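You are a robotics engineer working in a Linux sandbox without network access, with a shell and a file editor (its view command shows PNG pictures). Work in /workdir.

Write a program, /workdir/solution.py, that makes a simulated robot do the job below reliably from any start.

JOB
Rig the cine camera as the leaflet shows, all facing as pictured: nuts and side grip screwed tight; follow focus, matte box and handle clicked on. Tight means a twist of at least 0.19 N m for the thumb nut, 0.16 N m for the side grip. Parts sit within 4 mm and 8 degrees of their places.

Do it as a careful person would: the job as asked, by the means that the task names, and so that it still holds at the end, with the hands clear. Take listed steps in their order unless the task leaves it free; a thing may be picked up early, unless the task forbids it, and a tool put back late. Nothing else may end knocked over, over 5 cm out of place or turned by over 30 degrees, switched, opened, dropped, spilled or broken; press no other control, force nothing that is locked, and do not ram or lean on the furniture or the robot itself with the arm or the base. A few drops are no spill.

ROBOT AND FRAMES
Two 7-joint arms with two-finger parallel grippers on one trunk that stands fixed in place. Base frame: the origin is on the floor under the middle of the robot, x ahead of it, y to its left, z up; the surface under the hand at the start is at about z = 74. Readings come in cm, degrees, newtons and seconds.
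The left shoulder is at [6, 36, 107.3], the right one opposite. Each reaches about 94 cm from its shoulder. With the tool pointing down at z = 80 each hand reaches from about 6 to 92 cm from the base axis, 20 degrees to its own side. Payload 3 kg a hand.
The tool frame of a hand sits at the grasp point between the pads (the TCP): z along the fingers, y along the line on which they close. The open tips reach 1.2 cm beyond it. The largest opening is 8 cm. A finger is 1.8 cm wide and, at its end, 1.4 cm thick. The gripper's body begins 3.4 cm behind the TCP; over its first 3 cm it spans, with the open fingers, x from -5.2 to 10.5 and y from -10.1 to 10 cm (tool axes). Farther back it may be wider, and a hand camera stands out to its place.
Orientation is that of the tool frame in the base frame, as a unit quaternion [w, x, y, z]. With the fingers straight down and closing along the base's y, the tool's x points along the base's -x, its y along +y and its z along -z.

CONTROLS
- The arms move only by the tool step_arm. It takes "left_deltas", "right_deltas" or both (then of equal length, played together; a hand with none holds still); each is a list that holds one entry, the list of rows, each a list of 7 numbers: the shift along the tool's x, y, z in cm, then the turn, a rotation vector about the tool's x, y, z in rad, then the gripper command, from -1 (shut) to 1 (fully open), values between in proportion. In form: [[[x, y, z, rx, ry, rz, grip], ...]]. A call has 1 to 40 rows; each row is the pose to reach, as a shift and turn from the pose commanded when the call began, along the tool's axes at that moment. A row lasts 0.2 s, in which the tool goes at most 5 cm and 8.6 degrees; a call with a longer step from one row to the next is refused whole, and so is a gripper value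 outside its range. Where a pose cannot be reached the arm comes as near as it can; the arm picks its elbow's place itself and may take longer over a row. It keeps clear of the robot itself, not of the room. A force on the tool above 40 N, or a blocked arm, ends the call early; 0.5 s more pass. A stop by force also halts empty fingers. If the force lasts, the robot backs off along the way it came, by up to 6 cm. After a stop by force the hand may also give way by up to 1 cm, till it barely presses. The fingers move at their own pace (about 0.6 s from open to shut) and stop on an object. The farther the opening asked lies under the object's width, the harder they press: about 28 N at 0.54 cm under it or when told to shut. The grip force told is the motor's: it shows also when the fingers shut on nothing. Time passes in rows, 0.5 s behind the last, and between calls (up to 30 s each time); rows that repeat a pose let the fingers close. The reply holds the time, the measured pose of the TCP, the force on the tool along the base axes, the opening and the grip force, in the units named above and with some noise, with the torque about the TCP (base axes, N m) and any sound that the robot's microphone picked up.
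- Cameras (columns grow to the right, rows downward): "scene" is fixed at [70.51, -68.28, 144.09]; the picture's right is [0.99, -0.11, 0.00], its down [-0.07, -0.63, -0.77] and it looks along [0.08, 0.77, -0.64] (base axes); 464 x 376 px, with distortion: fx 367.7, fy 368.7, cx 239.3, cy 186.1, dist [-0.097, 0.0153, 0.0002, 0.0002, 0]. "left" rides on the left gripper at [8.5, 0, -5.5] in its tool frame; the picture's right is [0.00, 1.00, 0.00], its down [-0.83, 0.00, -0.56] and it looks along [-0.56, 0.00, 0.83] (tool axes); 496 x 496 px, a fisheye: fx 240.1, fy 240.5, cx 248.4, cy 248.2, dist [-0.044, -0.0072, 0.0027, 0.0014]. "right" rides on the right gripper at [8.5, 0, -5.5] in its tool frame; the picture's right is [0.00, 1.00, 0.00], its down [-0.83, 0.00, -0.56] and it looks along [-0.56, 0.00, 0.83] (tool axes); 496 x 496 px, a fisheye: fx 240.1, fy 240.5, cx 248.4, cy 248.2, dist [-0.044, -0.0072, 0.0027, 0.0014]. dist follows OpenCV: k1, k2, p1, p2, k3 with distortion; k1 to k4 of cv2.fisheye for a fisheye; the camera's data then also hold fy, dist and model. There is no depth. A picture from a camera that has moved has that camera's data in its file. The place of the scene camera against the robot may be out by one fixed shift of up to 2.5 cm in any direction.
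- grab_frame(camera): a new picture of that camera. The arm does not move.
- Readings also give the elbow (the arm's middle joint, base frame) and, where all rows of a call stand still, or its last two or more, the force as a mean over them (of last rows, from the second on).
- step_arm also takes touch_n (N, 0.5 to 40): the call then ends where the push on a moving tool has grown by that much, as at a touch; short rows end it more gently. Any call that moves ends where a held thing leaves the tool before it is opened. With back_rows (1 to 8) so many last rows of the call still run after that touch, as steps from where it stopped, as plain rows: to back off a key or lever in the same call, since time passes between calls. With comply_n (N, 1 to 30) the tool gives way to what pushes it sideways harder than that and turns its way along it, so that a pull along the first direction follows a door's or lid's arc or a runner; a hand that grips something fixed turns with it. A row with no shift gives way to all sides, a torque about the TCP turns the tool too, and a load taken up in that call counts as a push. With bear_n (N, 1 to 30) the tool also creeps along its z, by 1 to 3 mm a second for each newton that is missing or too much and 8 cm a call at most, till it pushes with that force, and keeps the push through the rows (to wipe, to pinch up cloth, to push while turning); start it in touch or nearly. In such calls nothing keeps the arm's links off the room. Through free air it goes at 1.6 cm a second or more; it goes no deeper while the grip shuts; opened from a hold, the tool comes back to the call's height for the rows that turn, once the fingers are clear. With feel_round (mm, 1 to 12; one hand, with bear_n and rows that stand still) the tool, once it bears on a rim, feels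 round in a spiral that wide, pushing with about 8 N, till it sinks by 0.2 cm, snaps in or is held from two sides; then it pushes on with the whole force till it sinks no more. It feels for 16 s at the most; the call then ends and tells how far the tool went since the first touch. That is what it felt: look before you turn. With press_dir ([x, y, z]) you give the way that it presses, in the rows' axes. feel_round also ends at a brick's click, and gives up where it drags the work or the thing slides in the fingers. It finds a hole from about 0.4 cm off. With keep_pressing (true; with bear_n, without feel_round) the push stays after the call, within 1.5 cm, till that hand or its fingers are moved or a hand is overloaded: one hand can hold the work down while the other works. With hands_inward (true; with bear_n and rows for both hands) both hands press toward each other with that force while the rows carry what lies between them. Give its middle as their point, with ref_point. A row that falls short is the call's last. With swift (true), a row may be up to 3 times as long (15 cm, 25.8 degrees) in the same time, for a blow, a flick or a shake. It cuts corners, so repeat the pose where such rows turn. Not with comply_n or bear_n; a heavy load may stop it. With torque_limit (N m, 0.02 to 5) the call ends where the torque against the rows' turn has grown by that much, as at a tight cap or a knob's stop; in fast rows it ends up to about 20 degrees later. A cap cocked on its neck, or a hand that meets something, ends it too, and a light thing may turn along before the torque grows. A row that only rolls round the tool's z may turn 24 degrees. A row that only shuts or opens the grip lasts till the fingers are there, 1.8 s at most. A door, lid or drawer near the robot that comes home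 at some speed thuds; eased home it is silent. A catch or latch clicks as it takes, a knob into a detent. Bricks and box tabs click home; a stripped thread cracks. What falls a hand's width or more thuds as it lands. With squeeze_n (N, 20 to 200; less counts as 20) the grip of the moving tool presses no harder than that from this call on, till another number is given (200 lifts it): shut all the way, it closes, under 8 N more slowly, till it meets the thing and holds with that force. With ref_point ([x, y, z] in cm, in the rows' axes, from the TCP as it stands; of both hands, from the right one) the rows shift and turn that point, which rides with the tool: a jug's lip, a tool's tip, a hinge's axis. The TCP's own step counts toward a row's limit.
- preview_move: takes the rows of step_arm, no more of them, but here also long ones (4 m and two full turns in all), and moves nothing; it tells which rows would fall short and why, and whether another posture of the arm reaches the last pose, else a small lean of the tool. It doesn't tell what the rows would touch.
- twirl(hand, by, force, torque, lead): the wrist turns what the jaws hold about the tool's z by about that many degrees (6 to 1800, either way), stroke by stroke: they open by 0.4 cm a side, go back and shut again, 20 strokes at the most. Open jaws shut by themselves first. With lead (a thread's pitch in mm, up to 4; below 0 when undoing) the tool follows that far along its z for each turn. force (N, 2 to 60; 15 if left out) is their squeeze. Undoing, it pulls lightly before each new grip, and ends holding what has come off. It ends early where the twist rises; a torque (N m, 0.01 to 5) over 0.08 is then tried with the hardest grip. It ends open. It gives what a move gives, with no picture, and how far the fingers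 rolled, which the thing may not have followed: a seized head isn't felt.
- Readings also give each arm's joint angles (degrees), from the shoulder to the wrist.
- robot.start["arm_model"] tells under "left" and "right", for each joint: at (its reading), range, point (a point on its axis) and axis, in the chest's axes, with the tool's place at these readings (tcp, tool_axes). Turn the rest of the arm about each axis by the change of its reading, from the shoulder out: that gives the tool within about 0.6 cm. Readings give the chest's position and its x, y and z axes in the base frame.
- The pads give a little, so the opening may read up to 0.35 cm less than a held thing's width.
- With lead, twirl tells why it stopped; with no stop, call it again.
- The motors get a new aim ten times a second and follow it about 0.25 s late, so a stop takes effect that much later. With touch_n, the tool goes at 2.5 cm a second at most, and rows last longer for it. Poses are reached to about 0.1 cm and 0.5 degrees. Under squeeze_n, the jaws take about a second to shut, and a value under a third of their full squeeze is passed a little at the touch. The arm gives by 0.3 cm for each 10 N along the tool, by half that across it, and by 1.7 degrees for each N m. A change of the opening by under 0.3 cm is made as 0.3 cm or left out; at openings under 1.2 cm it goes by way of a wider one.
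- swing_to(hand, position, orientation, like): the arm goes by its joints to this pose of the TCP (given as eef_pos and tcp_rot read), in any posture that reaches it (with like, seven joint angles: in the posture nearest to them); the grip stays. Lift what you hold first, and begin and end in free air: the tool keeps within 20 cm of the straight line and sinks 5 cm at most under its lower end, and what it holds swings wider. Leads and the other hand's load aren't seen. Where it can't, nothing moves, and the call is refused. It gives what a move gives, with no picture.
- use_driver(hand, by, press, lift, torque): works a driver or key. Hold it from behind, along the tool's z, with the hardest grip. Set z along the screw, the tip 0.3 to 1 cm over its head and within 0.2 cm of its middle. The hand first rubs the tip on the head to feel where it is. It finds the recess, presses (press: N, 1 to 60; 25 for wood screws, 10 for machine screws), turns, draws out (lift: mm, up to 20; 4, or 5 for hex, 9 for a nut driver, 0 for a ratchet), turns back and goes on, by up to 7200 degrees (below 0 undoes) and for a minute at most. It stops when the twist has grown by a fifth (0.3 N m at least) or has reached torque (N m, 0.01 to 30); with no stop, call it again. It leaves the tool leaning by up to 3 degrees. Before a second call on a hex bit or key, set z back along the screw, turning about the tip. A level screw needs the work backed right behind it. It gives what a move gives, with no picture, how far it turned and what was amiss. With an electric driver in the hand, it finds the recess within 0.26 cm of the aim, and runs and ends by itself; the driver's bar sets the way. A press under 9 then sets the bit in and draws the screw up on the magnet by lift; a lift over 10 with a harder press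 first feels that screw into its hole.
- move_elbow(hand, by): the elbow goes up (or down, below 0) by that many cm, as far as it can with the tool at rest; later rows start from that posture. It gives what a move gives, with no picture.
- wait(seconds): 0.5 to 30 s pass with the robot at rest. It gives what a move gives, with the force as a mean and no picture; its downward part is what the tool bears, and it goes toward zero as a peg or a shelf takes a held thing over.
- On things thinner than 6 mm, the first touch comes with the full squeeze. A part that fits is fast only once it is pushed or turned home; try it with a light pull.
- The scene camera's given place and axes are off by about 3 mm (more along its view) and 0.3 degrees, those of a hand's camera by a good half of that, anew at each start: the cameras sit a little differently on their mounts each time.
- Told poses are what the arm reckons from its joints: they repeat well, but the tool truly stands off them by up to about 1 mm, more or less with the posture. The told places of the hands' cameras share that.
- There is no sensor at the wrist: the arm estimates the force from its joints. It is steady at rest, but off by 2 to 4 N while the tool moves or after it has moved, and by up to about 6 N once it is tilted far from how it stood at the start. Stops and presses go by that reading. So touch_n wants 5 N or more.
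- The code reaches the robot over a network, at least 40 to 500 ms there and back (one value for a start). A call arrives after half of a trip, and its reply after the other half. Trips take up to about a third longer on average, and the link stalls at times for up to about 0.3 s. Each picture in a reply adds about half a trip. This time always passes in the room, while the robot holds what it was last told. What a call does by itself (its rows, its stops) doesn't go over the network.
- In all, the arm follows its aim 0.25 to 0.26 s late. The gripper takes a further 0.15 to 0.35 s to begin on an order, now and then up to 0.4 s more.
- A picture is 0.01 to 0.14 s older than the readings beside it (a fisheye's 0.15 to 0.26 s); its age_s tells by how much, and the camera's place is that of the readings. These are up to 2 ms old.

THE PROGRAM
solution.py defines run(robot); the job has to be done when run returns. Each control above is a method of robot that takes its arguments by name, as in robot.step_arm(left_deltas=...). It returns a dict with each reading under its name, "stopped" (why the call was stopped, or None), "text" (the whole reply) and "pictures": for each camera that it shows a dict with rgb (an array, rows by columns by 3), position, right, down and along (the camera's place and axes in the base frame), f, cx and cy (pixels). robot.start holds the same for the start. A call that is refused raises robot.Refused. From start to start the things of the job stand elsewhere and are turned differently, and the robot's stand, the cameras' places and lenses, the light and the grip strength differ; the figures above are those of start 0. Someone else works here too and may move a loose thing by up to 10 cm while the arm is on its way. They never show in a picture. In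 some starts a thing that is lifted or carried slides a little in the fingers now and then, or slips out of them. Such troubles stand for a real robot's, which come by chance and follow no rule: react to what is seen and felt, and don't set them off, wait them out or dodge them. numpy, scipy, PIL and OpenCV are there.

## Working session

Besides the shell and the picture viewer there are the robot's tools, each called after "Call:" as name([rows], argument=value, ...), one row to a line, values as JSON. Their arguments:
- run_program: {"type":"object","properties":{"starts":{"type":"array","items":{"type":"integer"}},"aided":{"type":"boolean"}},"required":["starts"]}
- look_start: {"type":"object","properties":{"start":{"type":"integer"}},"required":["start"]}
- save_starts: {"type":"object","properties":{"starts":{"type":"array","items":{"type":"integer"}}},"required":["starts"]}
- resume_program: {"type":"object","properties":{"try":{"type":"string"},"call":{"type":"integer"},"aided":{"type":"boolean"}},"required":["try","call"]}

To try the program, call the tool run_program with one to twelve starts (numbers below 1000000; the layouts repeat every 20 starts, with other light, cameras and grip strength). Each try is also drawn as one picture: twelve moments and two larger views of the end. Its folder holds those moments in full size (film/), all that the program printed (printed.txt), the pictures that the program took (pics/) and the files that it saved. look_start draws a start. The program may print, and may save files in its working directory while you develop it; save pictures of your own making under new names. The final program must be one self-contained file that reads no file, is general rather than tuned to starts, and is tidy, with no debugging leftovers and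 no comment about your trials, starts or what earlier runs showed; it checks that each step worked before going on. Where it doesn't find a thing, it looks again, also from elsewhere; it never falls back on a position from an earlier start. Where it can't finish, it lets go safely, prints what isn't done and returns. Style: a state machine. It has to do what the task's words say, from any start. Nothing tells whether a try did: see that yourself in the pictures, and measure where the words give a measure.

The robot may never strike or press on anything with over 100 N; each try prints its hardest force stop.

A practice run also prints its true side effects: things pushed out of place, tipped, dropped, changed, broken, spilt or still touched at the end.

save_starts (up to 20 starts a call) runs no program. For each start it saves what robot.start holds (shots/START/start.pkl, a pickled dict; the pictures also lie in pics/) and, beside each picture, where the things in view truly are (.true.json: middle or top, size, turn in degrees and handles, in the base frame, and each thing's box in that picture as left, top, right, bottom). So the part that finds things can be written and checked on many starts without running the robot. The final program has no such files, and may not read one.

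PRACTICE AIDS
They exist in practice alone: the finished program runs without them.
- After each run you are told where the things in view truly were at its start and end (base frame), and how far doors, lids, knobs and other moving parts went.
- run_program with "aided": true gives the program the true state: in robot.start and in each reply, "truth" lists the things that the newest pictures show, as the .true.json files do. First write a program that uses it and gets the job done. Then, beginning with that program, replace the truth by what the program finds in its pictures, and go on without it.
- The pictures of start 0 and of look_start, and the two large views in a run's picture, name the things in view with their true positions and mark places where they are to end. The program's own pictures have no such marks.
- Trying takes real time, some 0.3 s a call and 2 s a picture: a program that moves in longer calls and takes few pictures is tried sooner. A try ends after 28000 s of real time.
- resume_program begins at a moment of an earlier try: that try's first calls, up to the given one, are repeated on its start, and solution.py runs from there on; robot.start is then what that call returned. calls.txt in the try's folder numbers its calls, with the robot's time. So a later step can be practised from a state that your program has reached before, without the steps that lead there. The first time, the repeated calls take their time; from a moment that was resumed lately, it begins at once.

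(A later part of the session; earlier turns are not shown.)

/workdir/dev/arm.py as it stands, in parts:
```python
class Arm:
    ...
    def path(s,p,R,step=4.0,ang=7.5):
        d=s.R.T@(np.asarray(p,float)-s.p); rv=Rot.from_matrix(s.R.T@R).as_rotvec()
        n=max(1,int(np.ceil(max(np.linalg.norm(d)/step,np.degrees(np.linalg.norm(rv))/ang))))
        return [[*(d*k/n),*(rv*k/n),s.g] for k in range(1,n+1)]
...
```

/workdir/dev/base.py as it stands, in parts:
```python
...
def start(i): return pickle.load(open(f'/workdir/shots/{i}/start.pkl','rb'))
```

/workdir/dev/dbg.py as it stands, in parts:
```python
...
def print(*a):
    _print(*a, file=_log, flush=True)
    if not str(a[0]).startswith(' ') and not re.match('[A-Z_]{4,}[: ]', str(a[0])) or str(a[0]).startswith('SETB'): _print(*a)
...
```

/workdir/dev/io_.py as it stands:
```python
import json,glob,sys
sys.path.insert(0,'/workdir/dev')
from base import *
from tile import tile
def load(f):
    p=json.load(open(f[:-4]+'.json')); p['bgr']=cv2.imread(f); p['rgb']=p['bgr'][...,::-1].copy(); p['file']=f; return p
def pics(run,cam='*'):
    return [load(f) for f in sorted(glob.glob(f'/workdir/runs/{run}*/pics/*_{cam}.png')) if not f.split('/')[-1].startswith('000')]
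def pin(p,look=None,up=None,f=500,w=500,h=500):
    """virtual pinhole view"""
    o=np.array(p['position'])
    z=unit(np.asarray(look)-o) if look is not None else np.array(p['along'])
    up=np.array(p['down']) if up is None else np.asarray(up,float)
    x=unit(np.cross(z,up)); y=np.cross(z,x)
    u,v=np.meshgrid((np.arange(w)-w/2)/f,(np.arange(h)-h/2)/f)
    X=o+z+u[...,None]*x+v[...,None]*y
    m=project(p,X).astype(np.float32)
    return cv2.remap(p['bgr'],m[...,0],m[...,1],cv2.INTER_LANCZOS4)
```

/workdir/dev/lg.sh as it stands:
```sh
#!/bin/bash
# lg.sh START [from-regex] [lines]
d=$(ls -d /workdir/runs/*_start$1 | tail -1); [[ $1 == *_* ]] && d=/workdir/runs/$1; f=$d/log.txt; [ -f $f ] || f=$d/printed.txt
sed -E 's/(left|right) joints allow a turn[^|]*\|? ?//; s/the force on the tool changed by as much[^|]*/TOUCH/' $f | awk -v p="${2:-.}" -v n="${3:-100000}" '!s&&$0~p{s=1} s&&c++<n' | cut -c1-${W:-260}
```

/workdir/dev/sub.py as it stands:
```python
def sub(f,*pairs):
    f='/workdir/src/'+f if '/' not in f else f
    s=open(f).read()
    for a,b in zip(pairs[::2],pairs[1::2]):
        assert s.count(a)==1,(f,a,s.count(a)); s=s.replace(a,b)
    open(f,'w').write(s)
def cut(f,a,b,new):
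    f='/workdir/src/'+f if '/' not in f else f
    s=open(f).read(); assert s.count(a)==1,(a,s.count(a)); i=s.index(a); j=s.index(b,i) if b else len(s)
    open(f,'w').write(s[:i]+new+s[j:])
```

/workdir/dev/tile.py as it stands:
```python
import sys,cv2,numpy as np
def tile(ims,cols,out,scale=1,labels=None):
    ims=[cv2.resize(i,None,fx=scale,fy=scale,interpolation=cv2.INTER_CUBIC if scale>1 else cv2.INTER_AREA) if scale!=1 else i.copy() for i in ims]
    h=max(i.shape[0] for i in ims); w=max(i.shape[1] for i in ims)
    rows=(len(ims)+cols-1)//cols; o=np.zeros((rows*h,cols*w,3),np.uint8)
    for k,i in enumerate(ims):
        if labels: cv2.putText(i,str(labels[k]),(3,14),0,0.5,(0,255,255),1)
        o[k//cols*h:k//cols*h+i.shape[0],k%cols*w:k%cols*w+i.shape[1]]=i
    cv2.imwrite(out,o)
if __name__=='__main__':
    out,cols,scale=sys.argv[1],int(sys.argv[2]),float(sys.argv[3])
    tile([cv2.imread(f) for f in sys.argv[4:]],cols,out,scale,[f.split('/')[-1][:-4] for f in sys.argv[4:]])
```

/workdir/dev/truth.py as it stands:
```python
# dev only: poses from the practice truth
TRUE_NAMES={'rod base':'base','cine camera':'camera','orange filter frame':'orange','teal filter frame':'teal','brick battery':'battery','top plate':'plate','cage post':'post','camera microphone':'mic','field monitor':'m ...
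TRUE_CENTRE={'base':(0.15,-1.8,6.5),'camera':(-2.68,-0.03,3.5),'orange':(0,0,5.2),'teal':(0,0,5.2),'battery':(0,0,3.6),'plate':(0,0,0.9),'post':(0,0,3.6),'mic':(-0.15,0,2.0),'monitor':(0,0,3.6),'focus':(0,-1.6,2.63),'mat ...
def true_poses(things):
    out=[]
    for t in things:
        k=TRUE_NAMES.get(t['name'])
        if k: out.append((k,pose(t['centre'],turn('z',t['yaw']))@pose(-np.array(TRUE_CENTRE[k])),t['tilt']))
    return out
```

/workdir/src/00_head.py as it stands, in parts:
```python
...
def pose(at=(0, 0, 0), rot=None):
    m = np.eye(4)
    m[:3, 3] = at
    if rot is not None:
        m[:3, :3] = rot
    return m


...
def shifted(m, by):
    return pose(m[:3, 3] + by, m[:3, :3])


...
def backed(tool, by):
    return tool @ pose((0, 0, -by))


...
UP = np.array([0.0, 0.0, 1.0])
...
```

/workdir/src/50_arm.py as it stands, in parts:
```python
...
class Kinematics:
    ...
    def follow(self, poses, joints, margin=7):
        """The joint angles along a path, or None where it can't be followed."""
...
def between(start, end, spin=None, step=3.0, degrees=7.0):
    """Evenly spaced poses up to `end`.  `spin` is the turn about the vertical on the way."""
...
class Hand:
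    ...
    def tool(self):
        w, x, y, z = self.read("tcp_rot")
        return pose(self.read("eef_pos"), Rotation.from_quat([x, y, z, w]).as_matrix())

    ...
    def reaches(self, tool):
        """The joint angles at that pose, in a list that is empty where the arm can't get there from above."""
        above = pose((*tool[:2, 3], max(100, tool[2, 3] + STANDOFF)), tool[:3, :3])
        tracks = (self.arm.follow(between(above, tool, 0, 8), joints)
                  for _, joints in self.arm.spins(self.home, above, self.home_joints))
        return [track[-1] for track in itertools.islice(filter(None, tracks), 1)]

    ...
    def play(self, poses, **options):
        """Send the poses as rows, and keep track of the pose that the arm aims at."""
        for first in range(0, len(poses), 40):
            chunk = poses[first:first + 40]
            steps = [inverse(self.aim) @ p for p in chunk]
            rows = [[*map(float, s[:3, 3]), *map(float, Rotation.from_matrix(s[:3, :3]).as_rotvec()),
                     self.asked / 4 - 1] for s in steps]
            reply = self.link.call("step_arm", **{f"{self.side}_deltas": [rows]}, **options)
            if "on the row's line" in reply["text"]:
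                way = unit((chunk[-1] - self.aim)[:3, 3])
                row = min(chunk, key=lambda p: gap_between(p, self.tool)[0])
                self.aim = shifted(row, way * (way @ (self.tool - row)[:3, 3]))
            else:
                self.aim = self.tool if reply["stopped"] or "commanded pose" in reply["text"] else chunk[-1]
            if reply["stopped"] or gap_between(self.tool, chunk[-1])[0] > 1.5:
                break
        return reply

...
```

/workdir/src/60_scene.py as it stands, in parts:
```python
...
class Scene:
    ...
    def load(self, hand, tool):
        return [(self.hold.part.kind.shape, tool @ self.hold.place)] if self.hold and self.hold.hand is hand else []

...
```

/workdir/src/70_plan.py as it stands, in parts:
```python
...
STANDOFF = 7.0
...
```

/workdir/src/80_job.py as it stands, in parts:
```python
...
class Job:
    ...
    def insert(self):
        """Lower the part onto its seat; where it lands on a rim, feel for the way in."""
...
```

Call:
run_program(starts=[27,29,32,35], aided=true)

```text
start 27: the program ran to its end; ended at 1193 s after 702 calls; force stops 0; side effects: none; picture: runs/022_start27/film.png
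truly, at the start (base frame, cm): rod base middle [65.5, -6.5, 80.5], turned -50.0 degrees; cine camera middle [71.0, 21.1, 77.9], turned -87.0 degrees; orange filter frame middle [55.0, 28.5, 79.6], turned -87.0 degrees; teal filter frame middle [54.8, 33.0, 79.6], turned -87.0 degrees; brick battery middle [59.7, 16.4, 78.0], turned -87.0 degrees; top plate middle [55.3, -43.3, 76.1], turned 165.0 degrees; cage post middle [61.5, -27.0, 78.0], turned -90.0 degrees; cage post middle [61.5, -32.0, 78.0], turned -90.0 degrees; camera microphone middle [67.0, -33.6, 76.4], turned -90.0 degrees; field monitor middle [69.5, -43.0, 78.0], turned -90.0 degrees; follow focus middle [56.3, 22.0, 77.0], turned -87.0 degrees; matte box middle [68.3, 33.5, 79.7], turned -87.0 degrees; thumb nut middle [51.5, -27.0, 75.1], turned 90.0 degrees; thumb nut middle [51.5, -32.5, 75.1], turned 90.0 degrees; side grip middle [56.5, -29.5, 78.8], turned 90.0 degrees; top handle middle [72.5, -29.0, 77.4], turned -90.0 degrees
truly, at the end (base frame, cm): rod base middle [53.9, -5.3, 80.5], turned -90.0 degrees; cine camera middle [55.8, -4.9, 81.5], turned -90.0 degrees; orange filter frame middle [55.9, 5.6, 83.8], turned -90.0 degrees; teal filter frame middle [55.8, 3.7, 83.8], turned -90.0 degrees; brick battery middle [55.7, -15.7, 81.6], turned -90.0 degrees; top plate middle [55.8, -7.8, 86.1], turned -91.0 degrees; cage post middle [60.0, -9.9, 81.6], turned -63.0 degrees; cage post middle [51.5, -9.9, 81.6], turned -90.0 degrees; camera microphone middle [59.8, -5.3, 88.0], turned -91.0 degrees; field monitor middle [55.7, -10.0, 94.6], turned -90.0 degrees; follow focus middle [54.2, -0.3, 78.6], turned -90.0 degrees; matte box middle [55.8, 5.5, 81.3], turned -90.0 degrees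; thumb nut middle [60.0, -9.9, 86.7], turned 109.0 degrees; thumb nut middle [51.6, -9.9, 86.7], turned 49.0 degrees; side grip middle [48.2, -16.0, 79.4], turned 90.0 degrees; top handle middle [55.8, -7.0, 89.0], turned -90.0 degrees
The camera is rigged.
SETBACKS {} t 1193 cpu 45 views 73

start 29: the program ran to its end; ended at 209 s after 82 calls; force stops 0; side effects: none; picture: runs/022_start29/film.png
truly, at the start (base frame, cm): rod base middle [59.7, -8.8, 80.5], turned 101.0 degrees; cine camera middle [60.5, 16.3, 77.9], turned -90.0 degrees; orange filter frame middle [45.0, 24.5, 79.6], turned -90.0 degrees; teal filter frame middle [45.0, 29.0, 79.6], turned -90.0 degrees; brick battery middle [49.0, 12.2, 78.0], turned -90.0 degrees; top plate middle [49.6, -46.7, 76.1], turned -72.0 degrees; cage post middle [52.0, -31.0, 78.0], turned -85.0 degrees; cage post middle [52.5, -35.9, 78.0], turned -85.0 degrees; camera microphone middle [58.1, -37.1, 76.4], turned -85.0 degrees; field monitor middle [61.4, -46.2, 78.0], turned -85.0 degrees; follow focus middle [43.2, 36.0, 75.5], turned 73.0 degrees; matte box middle [58.5, 28.8, 79.7], turned -90.0 degrees; thumb nut middle [42.1, -31.8, 75.1], turned 95.0 degrees; thumb nut middle [42.5, -37.3, 75.1], turned 95.0 degrees; side grip middle [47.3, -33.9, 78.8], turned 95.0 degrees; top handle middle [63.2, -32.0, 77.4], turned -85.0 degrees
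truly, at the end (base frame, cm): rod base middle [51.7, -7.4, 80.5], turned -90.0 degrees; cine camera middle [60.5, 16.3, 77.9], turned -90.0 degrees; orange filter frame middle [45.0, 24.5, 79.6], turned -90.0 degrees; teal filter frame middle [45.0, 29.0, 79.6], turned -90.0 degrees; brick battery middle [49.0, 12.2, 78.0], turned -90.0 degrees; top plate middle [49.6, -46.7, 76.1], turned -72.0 degrees; cage post middle [52.0, -31.0, 78.0], turned -85.0 degrees; cage post middle [52.5, -35.9, 78.0], turned -85.0 degrees; camera microphone middle [58.1, -37.1, 76.4], turned -85.0 degrees; field monitor middle [61.4, -46.2, 78.0], turned -85.0 degrees; follow focus middle [48.0, 42.5, 76.6], turned -150.0 degrees; matte box middle [58.5, 28.8, 79.7], turned -90.0 degrees; thumb nut middle [42.1, -31.8, 75.1], turned 95.0 degrees; thumb nut middle [42.5, -37.3, 75.1], turned 95.0 degrees; side grip middle [47.3, -33.9, 78.8], turned 95.0 degrees; top handle middle [63.2, -32.0, 77.4], turned -85.0 degrees
follow focus: the left hand finds no way
follow focus: the left hand finds no way
follow focus: the left hand finds no way
follow focus: the left hand finds no way
the left hand finds no way
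Not done: follow focus, side grip, cage post, cage post, cine camera, matte box, teal filter, orange filter, top plate, thumb nut, thumb nut, microphone, battery, top handle, field monitor
SETBACKS {'follow focus': 4} t 209 cpu 27 views 24

start 32: the program ran to its end; ended at 1266 s after 716 calls; force stops 0; side effects: none; picture: runs/022_start32/film.png
truly, at the start (base frame, cm): rod base middle [66.1, -6.2, 80.5], turned 8.0 degrees; cine camera middle [74.1, 21.0, 77.9], turned -89.0 degrees; orange filter frame middle [58.4, 28.9, 79.6], turned -89.0 degrees; teal filter frame middle [58.3, 33.4, 79.6], turned -89.0 degrees; brick battery middle [62.7, 16.7, 78.0], turned -89.0 degrees; top plate middle [60.4, -49.0, 75.7], turned -71.0 degrees; cage post middle [66.5, -27.0, 78.0], turned -90.0 degrees; cage post middle [66.5, -32.0, 78.0], turned -90.0 degrees; camera microphone middle [72.0, -33.6, 76.4], turned -90.0 degrees; field monitor middle [74.5, -43.0, 78.0], turned -90.0 degrees; follow focus middle [59.5, 22.4, 77.0], turned -89.0 degrees; matte box middle [67.5, 44.0, 76.6], turned -80.0 degrees; thumb nut middle [56.5, -27.0, 75.1], turned 90.0 degrees; thumb nut middle [56.5, -32.5, 75.1], turned 90.0 degrees; side grip middle [61.5, -29.5, 78.8], turned 90.0 degrees; top handle middle [77.5, -29.0, 77.4], turned -90.0 degrees
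truly, at the end (base frame, cm): rod base middle [58.8, -3.3, 80.5], turned -90.0 degrees; cine camera middle [60.7, -2.8, 81.5], turned -90.0 degrees; orange filter frame middle [60.6, 7.6, 83.8], turned -90.0 degrees; teal filter frame middle [60.6, 5.8, 83.8], turned -90.0 degrees; brick battery middle [60.6, -13.7, 81.6], turned -90.0 degrees; top plate middle [60.6, -5.8, 86.1], turned -90.0 degrees; cage post middle [56.4, -7.9, 81.6], turned -90.0 degrees; cage post middle [64.9, -7.9, 81.6], turned -62.0 degrees; camera microphone middle [64.6, -3.2, 88.0], turned -90.0 degrees; field monitor middle [60.6, -7.9, 94.6], turned -90.0 degrees; follow focus middle [59.1, 1.7, 78.6], turned -90.0 degrees; matte box middle [60.6, 7.5, 81.3], turned -90.0 degrees; thumb nut middle [64.8, -7.9, 86.7], turned 90.0 degrees; thumb nut middle [56.4, -7.9, 86.7], turned 59.0 degrees; side grip middle [53.2, -14.0, 79.4], turned 90.0 degrees; top handle middle [60.6, -5.0, 89.0], turned -90.0 degrees
(ignored) orange filter: it doesn't sit at its seat
The camera is rigged.
SETBACKS {} t 1266 cpu 54 views 76

start 35: the program ran to its end; ended at 1407 s after 753 calls; force stops 0; side effects: none; picture: runs/022_start35/film.png
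truly, at the start (base frame, cm): rod base middle [75.0, 2.0, 80.5], turned -19.0 degrees; cine camera middle [75.4, 28.0, 77.9], turned 158.0 degrees; orange filter frame middle [58.8, 34.2, 79.6], turned -94.0 degrees; teal filter frame middle [59.1, 38.7, 79.6], turned -94.0 degrees; brick battery middle [61.8, 21.6, 78.0], turned -94.0 degrees; top plate middle [60.7, -35.0, 76.1], turned 88.0 degrees; cage post middle [66.6, -19.1, 78.0], turned -88.0 degrees; cage post middle [66.8, -24.1, 78.0], turned -88.0 degrees; camera microphone middle [72.4, -25.5, 76.4], turned -88.0 degrees; field monitor middle [75.3, -34.8, 78.0], turned -88.0 degrees; follow focus middle [59.2, 27.7, 77.0], turned -94.0 degrees; matte box middle [72.6, 37.5, 79.7], turned -94.0 degrees; thumb nut middle [56.6, -19.6, 75.1], turned 92.0 degrees; thumb nut middle [56.9, -25.0, 75.1], turned 92.0 degrees; side grip middle [61.7, -21.8, 78.8], turned 92.0 degrees; top handle middle [77.7, -20.7, 77.4], turned -88.0 degrees
truly, at the end (base frame, cm): rod base middle [58.8, 1.7, 80.5], turned -90.0 degrees; cine camera middle [60.6, 2.1, 81.5], turned -90.0 degrees; orange filter frame middle [60.7, 12.5, 83.8], turned -90.0 degrees; teal filter frame middle [60.7, 10.7, 83.8], turned -90.0 degrees; brick battery middle [60.6, -8.7, 81.6], turned -90.0 degrees; top plate middle [60.6, -0.9, 86.1], turned -90.0 degrees; cage post middle [64.8, -3.0, 81.6], turned -59.0 degrees; cage post middle [56.4, -3.0, 81.6], turned -88.0 degrees; camera microphone middle [64.7, 1.7, 88.0], turned -90.0 degrees; field monitor middle [60.6, -2.9, 94.6], turned -91.0 degrees; follow focus middle [59.1, 6.6, 78.6], turned -90.0 degrees; matte box middle [60.6, 12.4, 81.3], turned -90.0 degrees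; thumb nut middle [64.8, -3.0, 86.7], turned -89.0 degrees; thumb nut middle [56.4, -3.0, 86.7], turned 60.0 degrees; side grip middle [53.1, -9.1, 79.4], turned 93.0 degrees; top handle middle [60.7, 0.0, 89.0], turned -90.0 degrees
thumb nut: the fingers didn't close on it
(ignored) field monitor: the right hand was held up: None
the right hand was held up: None
The camera is rigged.
SETBACKS {'thumb nut': 1} t 1407 cpu 55 views 86
```

```bash
cd /workdir; grep -h "^NUDGE\|^SCREW" runs/022_start27/log.txt | cut -c7-100; for s in 32 35; do grep -h "^NUDGE\|^SCREW" runs/022_start$s/log.txt | awk '/SCREW/{printf "\n%s\n",$0} /NUDGE/{printf "%s%s ",$2,$12}'; done; grep -h -o "heard: [a-z ]*" runs/022_start*/log.txt | sort | uniq -c
```

```text
 side grip t168
1380: shut -0.06 wound -0.05 -0.02 open -0.05 -0.05 d +0.03 lag -0.2 0.3 []
1390: shut -0.04 wound -0.01 +0.00 open -0.05 -0.05 d +0.05 lag 0.0 0.0 []
1400: shut -0.03 wound -0.08 -0.04 open -0.07 -0.05 d +0.01 lag -0.1 -0.2 []
1410: shut -0.07 wound +0.05 +0.03 open +0.00 -0.01 d +0.04 lag 0.1 -0.1 []
1420: shut +0.01 wound +0.04 +0.02 open -0.09 -0.10 d +0.12 lag -0.1 -0.0 []
1430: shut -0.07 wound +0.17 +0.13 open -0.14 -0.16 d +0.29 lag -0.5 0.1 []
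1440: shut -0.15 wound +0.27 +0.20 open -0.11 -0.09 d +0.29 lag -0.7 -0.0 []
1450: shut -0.09 wound +0.09 +0.02 open -0.23 -0.22 d +0.24 lag -0.6 -0.1 []
1460: shut -0.26 wound +0.18 +0.21 open -0.10 -0.10 d +0.31 lag -0.4 0.1 []
1470: shut -0.10 wound +0.26 +0.22 open -0.08 -0.06 d +0.28 lag -0.7 0.0 []
1480: shut -0.04 wound +0.21 +0.13 open -0.08 -0.09 d +0.22 lag -0.6 0.1 []
1490: shut -0.08 wound +0.31 +0.22 open -0.16 -0.16 d +0.38 lag -1.0 0.1 []
1500: shut -0.19 wound +0.11 +0.10 open -0.12 -0.14 d +0.24 lag -0.4 0.2 []
1505: shut +0.00 wound +0.18 +0.16 open -0.08 -0.06 d +0.22 lag -0.4 0.3 []
1510: shut -0.04 wound +0.35 +0.33 open -0.08 -0.07 d +0.40 lag -0.8 -0.0 []
1530: shut -0.08 wound +0.27 +0.23 open -0.16 -0.15 d +0.38 lag -0.7 0.1 []
1550: shut -0.19 wound +0.36 +0.39 open -0.11 -0.11 d +0.50 lag -1.0 0.1 []
 thumb nut t605
2140: shut -0.14 wound -0.12 -0.15 open -0.10 -0.11 d -0.04 lag 0.2 0.2 []
2150: shut -0.11 wound -0.01 -0.02 open -0.07 -0.07 d +0.05 lag 0.1 0.3 []
2160: shut -0.06 wound -0.01 +0.00 open -0.11 -0.11 d +0.11 lag -0.0 0.3 []
2170: shut -0.08 wound +0.12 -0.02 open -0.09 -0.08 d +0.06 lag -0.2 0.0 []
2180: shut -0.08 wound +0.11 +0.04 open -0.12 -0.10 d +0.14 lag -0.2 -0.1 []
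2190: shut -0.07 wound +0.19 +0.06 open -0.05 -0.06 d +0.12 lag -0.4 0.2 []
2200: shut -0.10 wound +0.12 +0.09 open -0.10 -0.10 d +0.19 lag -0.3 -0.1 []
2210: shut -0.12 wound -0.03 -0.15 open -0.06 -0.04 d -0.11 lag 0.1 0.2 []
2220: shut -0.03 wound +0.36 +0.19 open -0.12 -0.09 d +0.28 lag -0.5 0.1 []
2230: shut -0.10 wound +0.08 +0.00 open -0.17 -0.16 d +0.16 lag -0.3 -0.1 []
2240: shut -0.18 wound +0.02 -0.13 open -0.14 -0.15 d +0.02 lag 0.1 0.3 []
2250: shut -0.23 wound +0.06 -0.05 open -0.18 -0.18 d +0.13 lag -0.5 0.4 []
2260: shut -0.14 wound -0.03 -0.07 open -0.24 -0.26 d +0.19 lag -0.4 -0.2 []
2265: shut -0.19 wound +0.04 -0.11 open -0.23 -0.25 d +0.14 lag -0.3 -0.0 []
2270: shut -0.27 wound -0.04 -0.28 open -0.20 -0.19 d -0.09 lag -0.1 0.3 []
2290: shut -0.28 wound +0.25 +0.08 open -0.07 -0.11 d +0.19 lag -0.5 0.0 []
2310: shut -0.08 wound +0.14 -0.02 open -0.10 -0.11 d +0.09 lag -0.3 -0.0 []
2370: shut -0.22 wound +0.02 -0.15 open -0.20 -0.20 d +0.05 lag -0.2 -0.0 []
 thumb nut t842
2140: shut -0.19 wound -0.13 -0.14 open -0.16 -0.15 d +0.01 lag 0.1 0.1 []
2150: shut -0.16 wound -0.06 -0.04 open -0.02 -0.03 d -0.01 lag 0.3 0.2 []
2160: shut -0.04 wound -0.07 -0.09 open -0.10 -0.10 d +0.01 lag 0.0 0.0 []
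2170: shut -0.11 wound +0.03 -0.03 open -0.08 -0.09 d +0.06 lag -0.0 0.1 []
2180: shut -0.12 wound +0.14 +0.01 open -0.10 -0.09 d +0.10 lag -0.1 0.1 []
2190: shut -0.09 wound +0.07 -0.02 open -0.17 -0.14 d +0.12 lag -0.2 -0.1 []
2200: shut -0.18 wound +0.12 -0.17 open -0.21 -0.21 d +0.04 lag -0.3 0.0 []
2210: shut -0.18 wound -0.10 -0.28 open -0.23 -0.24 d -0.04 lag 0.0 0.3 []
2220: shut -0.29 wound +0.17 +0.01 open -0.17 -0.20 d +0.21 lag -0.4 0.5 []
2230: shut -0.22 wound +0.27 +0.00 open -0.11 -0.12 d +0.12 lag -0.4 -0.1 []
2240: shut -0.07 wound +0.00 -0.18 open -0.23 -0.23 d +0.05 lag -0.3 -0.0 []
2250: shut -0.12 wound -0.01 -0.17 open -0.11 -0.10 d -0.07 lag 0.2 0.3 []
2260: shut -0.20 wound +0.23 +0.15 open -0.05 -0.05 d +0.20 lag -0.3 -0.0 []
2265: shut -0.02 wound +0.11 +0.01 open -0.11 -0.12 d +0.13 lag -0.4 -0.1 []
2270: shut -0.13 wound +0.06 -0.05 open -0.07 -0.06 d +0.01 lag -0.0 0.1 []
2290: shut +0.06 wound +0.20 +0.13 open -0.11 -0.11 d +0.24 lag -0.5 0.3 []
2310: shut +0.06 wound +0.04 -0.22 open -0.02 -0.05 d -0.17 lag 0.1 0.4 []
2370: shut -0.29 wound -0.13 -0.23 open -0.15 -0.14 d -0.09 lag 0.3 0.4 []

SCREW: side grip t180
1380:+0.02 1390:+0.03 1400:+0.01 1410:+0.05 1420:+0.11 1430:+0.23 1440:+0.30 1450:+0.25 1460:+0.17 1470:+0.24 1480:+0.19 1490:+0.27 1500:+0.16 1505:+0.17 1510:+0.30 1530:+0.29 1550:+0.21 
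SCREW: thumb nut t663
2140:+0.00 2150:-0.01 2160:+0.02 2170:+0.05 2180:+0.09 2190:-0.02 2200:+0.09 2210:+0.05 2220:+0.03 2230:+0.06 2240:+0.06 2250:+0.07 2260:+0.03 2265:+0.01 2270:+0.03 2290:-0.08 2310:+0.09 2370:-0.01 
SCREW: thumb nut t910
2140:-0.02 2150:-0.03 2160:+0.00 2170:+0.08 2180:+0.10 2190:+0.07 2200:-0.07 2210:+0.10 2220:+0.07 2230:+0.02 2240:-0.03 2250:+0.11 2260:+0.05 2265:-0.04 2270:-0.03 2290:+0.05 2310:+0.10 2370:+0.10 
SCREW: side grip t204
1380:-0.01 1390:-0.06 1400:-0.04 1410:+0.00 1420:+0.09 1430:+0.15 1440:+0.16 1450:+0.27 1460:+0.16 1470:+0.34 1480:+0.18 1490:+0.31 1500:+0.18 1505:+0.19 1510:+0.26 1530:+0.23 1550:+0.23 
SCREW: thumb nut t708
2140:+0.01 2150:+0.02 2160:+0.01 2170:+0.00 2180:+0.10 2190:+0.04 2200:+0.00 2210:+0.14 2220:+0.17 2230:+0.04 2240:-0.08 2250:+0.11 2260:+0.02 2265:+0.05 2270:-0.12 2290:+0.08 2310:+0.10 2370:+0.10 
SCREW: thumb nut t1022
2140:-0.03 2150:+0.03 2160:+0.00 2170:+0.01 2180:+0.11 2190:+0.12 2200:+0.07 2210:-0.04 2220:+0.15 2230:+0.08 2240:-0.04 2250:+0.05 2260:+0.07 2265:+0.00 2270:+0.01 2290:+0.08 2310:+0.15 2370:+0.07       8 heard: snap
      1 heard: snap 
```

```bash
cd /workdir && W=210 bash dev/lg.sh 29 'PLAN follow' 45; W=230 bash dev/lg.sh 32 'RELEASE: orange' 7; W=230 bash dev/lg.sh 35 'RELEASE: field' 20;  grep -n -B12 -A3 "didn't close" runs/022_start35/log.txt | cut -c1-220
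```

```text
PLAN follow focus left p2 MOVE lean 41/60 op 7.2/7.2 goal [43.7 43.9 74. ] 30
APPROACH: follow focus t87 cpu23
   #30 t90 l n1  -> [42.05, 47.0, 105.96] w7.19 F[1, 0, 0] Tz0.34 yaw-180 
   #31 t96 r n28  -> [41.96, -47.02, 105.98] w4.26 F[1, 0, -1] Tz-0.15 yaw180 
follow focus: the left hand finds no way
RECOVER: follow focus t96 cpu23
SURVEY: follow focus t96 cpu23
   #32 t99 l n8  -> [50.04, 37.99, 102.9] w7.19 F[0, 1, -2] Tz0.29 yaw-180 
   #33 view 10 left
   #34 t102 l n9  -> [68.0, 37.99, 102.97] w7.19 F[1, 0, -2] Tz0.25 yaw-180 
   #35 view 11 left
   #36 t106 l n11  -> [68.04, 11.98, 102.95] w7.19 F[2, 0, 0] Tz0.29 yaw-180 
   #37 view 12 left
   #38 t109 l n9  -> [50.02, 11.99, 102.95] w7.19 F[2, 0, 1] Tz0.27 yaw-180 
   #39 view 13 left
   #40 t114 l n14  -> [42.05, 47.04, 105.98] w7.19 F[0, -1, 0] Tz0.25 yaw-180 
   #41 t116 r n8  -> [50.02, -37.98, 103.01] w4.26 F[-1, -1, 1] Tz-0.06 yaw-180 
   #42 view 14 right
   #43 t120 r n9  -> [67.99, -38.03, 103.0] w4.26 F[0, -1, -1] Tz-0.06 yaw-180 
   #44 view 15 right
   #45 t124 r n11  -> [67.99, -12.02, 102.96] w4.26 F[2, 0, -2] Tz-0.08 yaw-180 
   #46 view 16 right
   #47 t127 r n9  -> [50.03, -12.07, 102.92] w4.26 F[1, 0, 1] Tz-0.15 yaw-180 
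   #48 view 17 right
     stock follow focus [45.3, 33.9, 75.8]/71/102, side grip [47.2, -33.9, 74.5]/0/0, cage post [52.0, -31.0, 74.3]/0/0, cage post [52.4, -36.0, 74.4]/0/0, cine camera [60.4, 13.6, 74.3]/-90/0, matte box [58.4,
PLAN follow focus left p1 MOVE lean 8/16 op 7.2/7.2 goal [46.9 41.  75.4] 24
APPROACH: follow focus t127 cpu25
   #49 t131 l n1  -> [42.08, 46.99, 105.96] w7.19 F[0, 0, -1] Tz0.24 yaw-180 
   #50 t135 r n14  -> [41.96, -46.97, 106.02] w4.26 F[2, 1, 0] Tz-0.05 yaw-180 
   #51 t139 l n17  -> [40.42, 36.25, 82.8] w7.19 F[1, -1, 1] Tz0.42 yaw102 
   #52 view 18 left
     fit follow focus 0.67*0.92 moved [0.1, -0.06, 0.01] [1.5, -1.4, 0.1] ERR [-0.02, -0.02, -0.06] yaw 2.3 tilt 100.4/102.0
GRASP: follow focus t139 cpu26
   #53 t141 l n1  -> [40.23, 36.04, 81.76] w7.19 F[0, -1, -1] Tz0.29 yaw102 
   #54 t145 l n16 {'touch_n': 7} -> [39.5, 36.43, 75.85] w7.19 F[2, -2, 1] Tz0.42 yaw102 
   #55 t147 l n1  -> [39.5, 36.42, 75.81] w5.16 F[2, -1, 0] Tz0.43 yaw102 
   #56 t149 l n4  -> [39.51, 36.44, 78.2] w5.16 F[2, -2, -2] Tz0.07 yaw102 
SET_DOWN: follow focus t149 cpu26
   #57 t152 l n13  -> [40.8, 42.51, 81.16] w5.16 F[1, 0, -4] Tz0.37 yaw112 
   #58 view 19 left
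     refit_held follow focus 0.60 0.61 moved [0.06, -0.05, 0.12] [-1.4, -0.1, 0.4] ERR [0.01, -0.1, -0.02] yaw -0.9 tilt 91.4/92.0
   #59 t155 l n4  -> [40.81, 42.56, 77.65] w5.16 F[2, -1, -2] Tz0.20 yaw111 
   #60 t158 l n14 {'touch_n': 6} -> [40.78, 42.6, 76.04] w5.16 F[-1, -1, 2] Tz0.11 yaw111 stopped in row 13 (left hand): TOUCH
   #61 t160 l n1  -> [40.79, 42.6, 76.04] w7.16 F[0, -1, 1] Tz0.37 yaw111 
   #62 t162 l n6  -> [42.2, 41.12, 82.73] w7.16 F[0, 0, -2] Tz0.20 yaw111 
RELEASE: orange filter t604 cpu43
   #321 t605 l n1  -> [60.57, 7.67, 88.09] w4.55 F[1, 2, -2] Tz0.01 yaw90 
   #322 t607 l n7  -> [60.57, 7.82, 95.06] w4.55 F[1, 0, -1] Tz-0.05 yaw90 
   #323 view 47 left
     fit orange filter 0.37*0.92 moved [-0.04, -0.38, 0.14] [-2.1, -0.1, 0.1] ERR [-0.1, -0.11, 0.06] yaw 0.0 tilt 2.5/0.0
(ignored) orange filter: it doesn't sit at its seat
PLAN top plate right p0 mount lean 9/0 op 8.0/8.0 goal [60.6 -5.7 85.1] -90
RELEASE: field monitor t1398 cpu55
   #750 t1399 r n1  -> [60.6, -2.92, 96.93] w3.58 F[0, 0, 0] Tz0.12 yaw179 
   #751 t1401 r n6  -> [60.55, -2.7, 103.56] w3.58 F[0, 1, 0] Tz0.04 yaw179 
(ignored) field monitor: the right hand was held up: None
FINISH: field monitor t1401 cpu55
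LOWER: field monitor t1401 cpu55
   #752 t1403 l n6  -> [42.01, 46.93, 106.0] w7.39 F[0, 0, 1] Tz0.12 yaw180 
   #753 t1407 r n16  -> [40.83, -46.34, 104.14] w3.58 F[0, 1, 2] Tz0.05 yaw179 
the right hand was held up: None
The camera is rigged.
SETBACKS {'thumb nut': 1} t 1407 cpu 55 views 86
706-     fit thumb nut 0.79*0.94 moved [-0.03, -0.0, 0.02] [0.4, 0.1, -0.0] ERR [-0.04, 0.05, 0.04] yaw 0.0 tilt 0.6/0.0
707-PLAN thumb nut right p0 mount lean 0/0 op 3.0/4.5 goal [64.8 -2.9 86. ] 30
708-APPROACH: thumb nut t939 cpu46
709-   #504 t941 r n1  -> [56.36, -2.94, 94.65] w3.07 F[0, 2, 0] Tz0.12 yaw-110 
710-   #505 t945 r n17  -> [56.58, -19.46, 83.24] w3.07 F[-1, 0, 1] Tz0.06 yaw-30 
711-   #506 view 58 right
712-     fit thumb nut 0.65*0.85 moved [0.05, -0.01, -0.02] [0.0, -0.0, -0.1] ERR [0.01, 0.08, 0.03] yaw 0.0 tilt 0.0/0.0
713-GRASP: thumb nut t945 cpu46
714-   #507 t946 r n1  -> [56.57, -19.46, 82.26] w3.07 F[-1, 1, 2] Tz0.01 yaw-30 
715-   #508 t950 r n15 {'touch_n': 7} -> [56.61, -19.46, 76.22] w3.07 F[0, 0, 2] Tz0.14 yaw-30 
716-   #509 t952 r n1  -> [56.61, -19.47, 76.22] w0.00 F[0, 0, 2] Tz0.16 yaw-30 
717-   #510 t953 r n1  -> [56.61, -19.47, 76.22] w3.01 F[0, 0, 2] Tz0.14 yaw-30 
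718:thumb nut: the fingers didn't close on it
719-RECOVER: thumb nut t953 cpu46
720-   #511 t954 r n5  -> [56.58, -19.45, 80.23] w3.01 F[0, 2, 0] Tz-0.11 yaw-30 
721-SURVEY: thumb nut t954 cpu46
```

```bash
cd /workdir && for s in 27 32 35; do grep -h "^NUDGE\|^SCREW" runs/022_start$s/log.txt | awk '/SCREW/{printf "\n%s: ",$2} /NUDGE/{printf "%+.2f ",$6-$9}'; done; echo; python3 -c "
import pickle,glob
v=pickle.load(open('runs/022_start27/view050.pkl','rb')); print(v['truth'][:2])"; grep -h "refit_rig" runs/022_start{27,32,35}/log.txt | awk '{print $9,$10,$11}' | sort | uniq -c | sort -rn | awk '{print $NF}' | tr -d ']' | sort -n | sed -n '1p;2p;$p'
```

```text
side: +0.00 +0.04 -0.01 +0.05 +0.13 +0.31 +0.38 +0.32 +0.28 +0.34 +0.29 +0.47 +0.23 +0.26 +0.43 +0.43 +0.47 
thumb: -0.02 +0.06 +0.10 +0.21 +0.23 +0.24 +0.22 +0.03 +0.48 +0.25 +0.16 +0.24 +0.21 +0.27 +0.16 +0.32 +0.24 +0.22 
thumb: +0.03 -0.04 +0.03 +0.11 +0.24 +0.24 +0.33 +0.13 +0.34 +0.38 +0.23 +0.10 +0.28 +0.22 +0.13 +0.31 +0.06 +0.02 
side: +0.03 +0.04 -0.01 +0.05 +0.15 +0.25 +0.28 +0.27 +0.20 +0.18 +0.25 +0.33 +0.18 +0.22 +0.30 +0.31 +0.32 
thumb: +0.03 +0.01 +0.08 +0.10 +0.13 +0.09 +0.12 +0.20 +0.16 +0.03 +0.24 +0.18 +0.01 -0.01 +0.20 +0.06 +0.15 +0.25 
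thumb: -0.03 -0.02 +0.02 +0.11 +0.11 +0.13 -0.07 +0.23 +0.16 +0.13 -0.05 +0.25 +0.12 +0.05 +0.05 +0.03 +0.17 +0.29 
side: +0.03 +0.00 -0.01 +0.05 +0.11 +0.25 +0.25 +0.28 +0.22 +0.36 +0.21 +0.32 +0.22 +0.24 +0.33 +0.29 +0.30 
thumb: -0.01 +0.04 +0.06 +0.09 +0.20 +0.10 +0.05 +0.27 +0.21 +0.17 +0.06 +0.18 +0.02 +0.11 +0.01 +0.14 +0.25 +0.23 
thumb: -0.02 -0.01 +0.05 +0.11 +0.19 +0.26 +0.12 +0.03 +0.28 +0.14 +0.13 +0.21 +0.12 +0.06 +0.11 +0.16 +0.29 +0.16 
[{'name': 'rod base', 'centre': [53.9, -5.3, 80.5], 'size': [26.5, 14.5, 13.1], 'yaw': -90.0, 'tilt': 0, 'foot_top_z': [74.0, 87.1], '_n': 335}, {'name': 'cine camera', 'centre': [55.7, -4.9, 81.5], 'size': [13.4, 5.6, 7.0], 'yaw': -90.0, 'tilt': 0, 'foot_top_z': [78.0, 85.0], '_n': 335}]
-0.5
-0.4
0.4
```

```bash
cd /workdir && W=200 bash dev/lg.sh 29 '#62 ' 300 | grep -v "view \|^   #[0-9]* t[0-9]* [lr] n[0-9]*  -> \[\(50\|6[78]\|4[12]\)\.[0-9]*, -\?\(3[78]\|1[12]\|4[67]\)" | head -40; W=330 bash dev/lg.sh 35 'INSERT: field' 7
```

```text
   #62 t162 l n6  -> [42.2, 41.12, 82.73] w7.16 F[0, 0, -2] Tz0.20 yaw111 
     fit follow focus 0.73*0.91 moved [0.02, 0.04, -0.05] [1.9, 0.0, -0.4] ERR [0.02, 0.03, -0.09] yaw -14.5 tilt 88.6/90.0
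PLAN follow focus left p1 MOVE lean 29/60 op 7.2/7.2 goal [48.8 41.1 74. ] -150
APPROACH: follow focus t162 cpu26
   #64 t164 l n1  -> [42.22, 41.12, 82.72] w7.16 F[0, 0, -2] Tz0.21 yaw111 
   #65 t168 l n14  -> [40.02, 46.05, 82.14] w7.16 F[1, 2, 1] Tz0.31 yaw116 
     fit follow focus 0.74*0.98 moved [-0.03, -0.04, 0.02] [-0.6, 0.8, 0.2] ERR [-0.02, -0.01, -0.05] yaw -9.7 tilt 88.9/90.0
GRASP: follow focus t168 cpu26
   #67 t170 l n1  -> [40.12, 45.55, 81.31] w7.16 F[3, 2, 0] Tz0.20 yaw117 
   #68 t174 l n17 {'touch_n': 7} -> [40.82, 42.68, 76.11] w7.16 F[1, 4, 1] Tz0.20 yaw117 
   #69 t177 l n1  -> [40.8, 42.68, 76.11] w5.16 F[0, 3, 0] Tz0.21 yaw117 
   #70 t178 l n4  -> [40.79, 42.76, 78.51] w5.16 F[2, 2, -2] Tz0.02 yaw117 
SET_DOWN: follow focus t178 cpu26
   #72 t191 l n34  -> [46.19, 45.46, 82.96] w5.16 F[-1, 0, -3] Tz0.27 yaw30 
     refit_held follow focus 0.64 0.65 moved [-0.0, -0.07, 0.04] [-0.1, -0.1, -0.0] ERR [-0.04, 0.08, -0.09] yaw 0.1 tilt 0.2/1.0
   #74 t194 l n4  -> [46.22, 45.54, 79.49] w5.16 F[0, 0, -3] Tz0.36 yaw30 
   #75 t197 l n14 {'touch_n': 6} -> [46.21, 45.48, 78.02] w5.16 F[3, 4, -2] Tz0.17 yaw30 stopped in row 12 (left hand): TOUCH
   #76 t198 l n1  -> [46.2, 45.48, 78.02] w7.25 F[3, 4, 0] Tz0.16 yaw30 
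   #77 t201 l n7  -> [40.95, 42.48, 81.47] w7.25 F[1, 1, 0] Tz0.07 yaw30 
     fit follow focus 0.68*0.95 moved [-0.04, 0.01, -0.01] [0.0, -0.1, 0.2] ERR [0.03, 0.01, 0.02] yaw 0.3 tilt 0.1/0.0
PLAN follow focus left p0 mount lean 0/0 op 3.8/2.3 goal [53.5 -2.5 75.9] -90
APPROACH: follow focus t201 cpu27
   #79 t203 l n1  -> [40.95, 42.48, 81.46] w3.74 F[1, 2, 0] Tz0.07 yaw30 
follow focus: the left hand finds no way
RECOVER: follow focus t203 cpu27
   #80 t205 l n5  -> [38.44, 40.97, 83.17] w3.74 F[2, 3, -1] Tz0.07 yaw30 left hand out of reach, approached as far as the arm can: row 5 (row 5: joint 4 at its end (1 is at the shoulder); short by 0.
SURVEY: follow focus t205 cpu27
follow focus: the left hand finds no way
RECOVER: follow focus t205 cpu27
   #81 t207 l n5  -> [38.43, 40.98, 83.19] w3.74 F[2, 3, -1] Tz0.11 yaw30 left hand out of reach, approached as far as the arm can: row 1 (row 1: joint 4 at its end (1 is at the shoulder); short by 0.
SURVEY: follow focus t207 cpu27
follow focus: the left hand finds no way
FINISH: follow focus t207 cpu27
LOWER: follow focus t207 cpu27
the left hand finds no way
Not done: follow focus, side grip, cage post, cage post, cine camera, matte box, teal filter, orange filter, top plate, thumb nut, thumb nut, microphone, battery, top handle, field monitor
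SETBACKS {'follow focus': 4} t 209 cpu 27 views 24
INSERT: field monitor t1375 cpu55
   #747 t1377 r n2  -> [60.72, -2.95, 98.39] w1.57 F[-1, 1, 0] Tz-0.01 yaw-180 
   #748 t1380 r n13 {'touch_n': 7} -> [60.78, -2.92, 97.79] w1.57 F[0, 1, 0] Tz0.01 yaw-180 stopped in row 8 (right hand): TOUCH
   #749 t1398 r n2 {'feel_round': 4, 'bear_n': 12, 'press_dir': [-0.01, -0.0, 1.0]} -> [60.61, -2.91, 96.93] w1.57 F[0, -6, 7] Tz0.15 yaw179 the right tool went since the first touch: [-0.14, 0.04, -0.05]
     height -0.10
RELEASE: field monitor t1398 cpu55
   #750 t1399 r n1  -> [60.6, -2.92, 96.93] w3.58 F[0, 0, 0] Tz0.12 yaw179 
```

```bash
cd /workdir && cat dev/rv.py dev/sv.py dev/lib.py
```

```text
from lib import *
import glob
def rdir(r): return glob.glob(f'/workdir/runs/{r}')[0] if '_' in r else glob.glob(f'/workdir/runs/*_start{r}')[-1]
def rdir(r): return sorted(glob.glob(f'/workdir/runs/{r}' if '_' in r else f'/workdir/runs/*_start{r}'))[-1]
def load(r,k):
    d=pickle.load(open(f'{rdir(r)}/view{k:03d}.pkl','rb')); v=View.__new__(View)
    v.rgb=d['rgb'].astype(np.float32)
    for a in('place','tool','focal','middle','dist','white'): setattr(v,a,d[a])
    v.hands=[b for t,o in d['hands'] for b in gripper(t,o)]; P=leaflet()
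    for p,T,m in zip(P,d['parts'],d['mounted']): p.place,p.mounted=T,m
    v.held=None; v.bodies=list(v.hands)
    if d['hold']:
        i,T,side=d['hold']; P[i].place=d['hands'][side=='right'][0]@T; v.held=P[i]; v.bodies.append(P[i].body)
    v.parts=P; v.truth=d['truth']; v.d=d; return v
def raw(v,g=.7): return views.gam(v.rgb[...,::-1].astype(np.uint8),g)
if __name__=='__main__':
    ims=[]; span=float(sys.argv[1]); dots=int(sys.argv[2])
    for a in sys.argv[3:]:
        r,ks=a.split(':')
        for k in ks.split(','):
            v=load(r,int(k)); c=apply(v.tool,(0,0,2.5 if v.held else 7))
            if span==0: ims.append(raw(v)); continue
            ims.append(overlay(v,[p.body for p in v.parts if p.place is not None and np.linalg.norm(p.place[:3,3]-c)<25]*bool(dots),c,span,520,others=v.hands))
    tile(ims,3,'v/a.png')
from lib import *
class FakeLink:
    def __init__(s,S): s.reading=S
def survey(n):
    L=pickle.load(open(f'runs/018_start{n}/log.pkl','rb')); lk=FakeLink(L[0][1]); H={s:Hand(lk,s) for s in('left','right')}; vs=[]; th=[]
    for side,r,g in L[1:]:
        lk.reading=r; v=H[side].view(g['pictures'][side]); v.bodies=sum((gripper(h.tool,h.opening) for h in H.values()),[]); v.balance([]); vs.append(v)
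        for t in g['truth']:
            t=dict(t); t.pop('box',None)
            if not any(t['name']==u['name'] and np.abs(np.array(t['centre'])-u['centre']).max()<.3 for u in th): th.append(t)
    for h in H.values(): h.calibrate(vs)
    return vs,th
STARTS=[20,22,23,24,28,29,30,32,33,35,38,39]

KINDS=dict(base=BASE,camera=CAMERA,orange=ORANGE_FILTER,teal=TEAL_FILTER,battery=BATTERY,post=POST,grip=GRIP,handle=HANDLE,matte=MATTE,focus=FOCUS,monitor=MONITOR,mic=MIC,nut=NUT,plate=PLATE)
import glob,json,sys,pickle,time
sys.path.insert(0,'/workdir/dev')
import io_, views
from tile import tile
for _f in sorted(glob.glob('/workdir/src/*.py')):
    exec(compile(open(_f).read(),_f,'exec'))
def overlay(v,bodies,c,span,w=450,g=0.6,others=(),col=(0,255,0)):
    p=dict(position=v.place[:3,3],right=v.place[:3,0],down=v.place[:3,1],along=v.place[:3,2],f=v.focal[0],fy=v.focal[1],cx=v.middle[0],cy=v.middle[1],dist=v.dist,model='fisheye',bgr=np.clip(v.rgb[...,::-1],0,255).astype(np.uint8))
    im,q=views.vcam(p,c,span,w); im=views.gam(im,g)
    for i,(s,T) in enumerate(bodies):
        o=Outline(v,s,T,[b for j,b in enumerate(bodies) if j!=i]+list(others),most=1500)
        for u in io_.project(q,apply(T,o.points)):
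            if np.abs(u).max()<2000: cv2.circle(im,(int(u[0]*8),int(u[1]*8)),6,col,-1,cv2.LINE_AA,3)
    return im
exec(open('/workdir/dev/truth.py').read())
def truth_of(i):
    th=[]
    for c in ['scene','left','right']:
        for t in json.load(open(f'/workdir/shots/{i}/pics/000_{c}.true.json'))['things']:
            t.pop('box',None)
            if t not in th: th.append(t)
    return true_poses(th)
SH=dict(base=rod_base(),focus=follow_focus(),camera=cine_camera(),matte=matte_box(),orange=filter_frame(ORANGE),teal=filter_frame(TEAL),battery=battery(),plate=top_plate(),post=cage_post(),nut=thumb_nut(),grip=side_grip(),mic=microphone(),handle=top_handle(),monitor=field_monitor())
SH={k:Shape(v) for k,v in SH.items()}
```

```bash
cd /workdir && cat > /tmp/e2.py <<'EOF'
import sys; sys.path.insert(0,'dev')
from sub import *
sub('50_arm.py','''            else:
                self.aim = self.tool if reply["stopped"] or "commanded pose" in reply["text"] else chunk[-1]
''','''            elif reply["stopped"] or "commanded pose" in reply["text"] or "bear_n" in options:
                self.aim = self.tool
            else:
                self.aim = chunk[-1]
''',
'''        above = pose((*tool[:2, 3], max(100, tool[2, 3] + STANDOFF)), tool[:3, :3])
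        tracks = (self.arm.follow(between(above, tool, 0, 8), joints)
''','''        off = backed(tool, STANDOFF)
        above = shifted(off, max(0, 98 - off[2, 3]) * UP)
        tracks = (self.arm.follow(between(above, off, 0, 8) + [tool], joints)
''')
EOF
python3 /tmp/e2.py; python3 - <<'EOF'
import pickle
s=pickle.load(open('/workdir/shots/0/start.pkl','rb')); print(s['arm_model']['left']['range'])
EOF
grep -h "out of reach" runs/02*/log.txt | cut -c60-400 | head; OMP_NUM_THREADS=1 OPENBLAS_NUM_THREADS=1 timeout 550 python3 dev/mock.py 29 38 32 2>&1 | cut -c1-150
```

```text
[[-164.0, 164.0], [-99.0, 99.0], [-164.0, 164.0], [6.0, 174.0], [-164.0, 164.0], [-33.0, 179.0], [-209.0, 119.0]]
] Tz0.07 yaw30 left hand out of reach, approached as far as the arm can: row 5 (row 5: joint 4 at its end (1 is at the shoulder); short by 0.6 cm and 0.0 degrees)
] Tz0.11 yaw30 left hand out of reach, approached as far as the arm can: row 1 (row 1: joint 4 at its end (1 is at the shoulder); short by 0.8 cm and 0.0 degrees)
start 29
   rod base r p0 MOVE lean 0/0 op 4.3/4.3 goal [54. -7. 74.] -90 cam -101 (1.3s) from [58. -9.] 101 n31 inside True
   follow focus l p2 MOVE lean 41/60 op 7.2/7.2 goal [44. 44. 74.] 30 cam -60 (0.2s)
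follow focus: the left hand finds no way
   follow focus l p2 MOVE lean 41/60 op 7.2/7.2 goal [44. 44. 74.] 30 cam -60 (0.2s)
follow focus: the left hand finds no way
   follow focus l p2 MOVE lean 41/60 op 7.2/7.2 goal [44. 44. 74.] 30 cam -60 (0.2s)
follow focus: the left hand finds no way
   follow focus l p2 MOVE lean 41/60 op 7.2/7.2 goal [44. 44. 74.] 30 cam -60 (0.2s)
follow focus: the left hand finds no way
   follow focus l p2 MOVE lean 41/60 op 7.2/7.2 goal [44. 44. 74.] 30 cam -60 (0.2s)
follow focus: the left hand finds no way
   follow focus l p2 MOVE lean 41/60 op 7.2/7.2 goal [44. 44. 74.] 30 cam -60 (0.3s)
follow focus: the left hand finds no way
   follow focus l p1 MOVE lean 13/6 op 7.2/7.2 goal [47. 41. 75.] 24 cam -156 (0.1s)
   follow focus l p4 MOVE lean 6/6 op 6.7/6.7 goal [50. 41. 75.] 24 cam -66 (0.1s)
   follow focus l p4 MOVE lean 6/6 op 6.7/6.7 goal [50. 41. 75.] 24 cam -66 (0.1s)
   follow focus l p1 MOVE lean 31/60 op 7.2/7.2 goal [47. 44. 74.] 30 cam -60 (0.2s)
   top plate r p1 mount lean 1/0 op 3.0/3.0 goal [ 54. -10.  85.] -90 cam -90 (0.2s)
   battery l p0 mount lean 0/0 op 7.4/7.4 goal [ 54. -18.  78.] 90 cam 180 (0.7s)
The camera is rigged.
   sim 841 cpu 10
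start 38
   rod base l p0 MOVE lean 0/0 op 4.3/4.3 goal [58. 10. 74.] -80 cam 85 (1.2s) from [80. 10.] 105 n36 inside True
   follow focus l p5 MOVE lean 23/24 op 5.1/5.1 goal [60. 61. 75.] -6 cam -106 (0.4s)
   follow focus l p2 MOVE lean 31/60 op 7.2/7.2 goal [58. 62. 74.] 180 cam 80 (0.2s)
   top plate r p1 mount lean 1/0 op 3.0/3.0 goal [59.  8. 85.] -80 cam -90 (0.1s)
   battery l p0 mount lean 0/0 op 7.4/7.4 goal [60. -0. 78.] -80 cam -180 (0.4s)
The camera is rigged.
   sim 652 cpu 7
start 32
   rod base r p0 MOVE lean 0/0 op 4.3/4.3 goal [61. -3. 74.] -90 cam 172 (1.0s) from [66. -4.] 8 n19 inside True
   follow focus l p1 MOVE lean 15/15 op 7.2/7.2 goal [57. 46. 74.] -90 cam 180 (0.3s)
   matte box l p1 MOVE lean 46/2 op 3.0/3.0 goal [65. 42. 74.] -90 cam 180 (0.1s)
   matte box l p0 mount lean 43/0 op 3.0/3.0 goal [61.  8. 76.] -90 cam -180 (0.0s)
   top plate r p0 mount lean 10/0 op 8.0/8.0 goal [61. -6. 85.] -90 cam -90 (0.1s)
   battery l p0 mount lean 0/0 op 7.4/7.4 goal [ 61. -14.  78.] -90 cam -180 (0.7s)
The camera is rigged.
   sim 614 cpu 6
```

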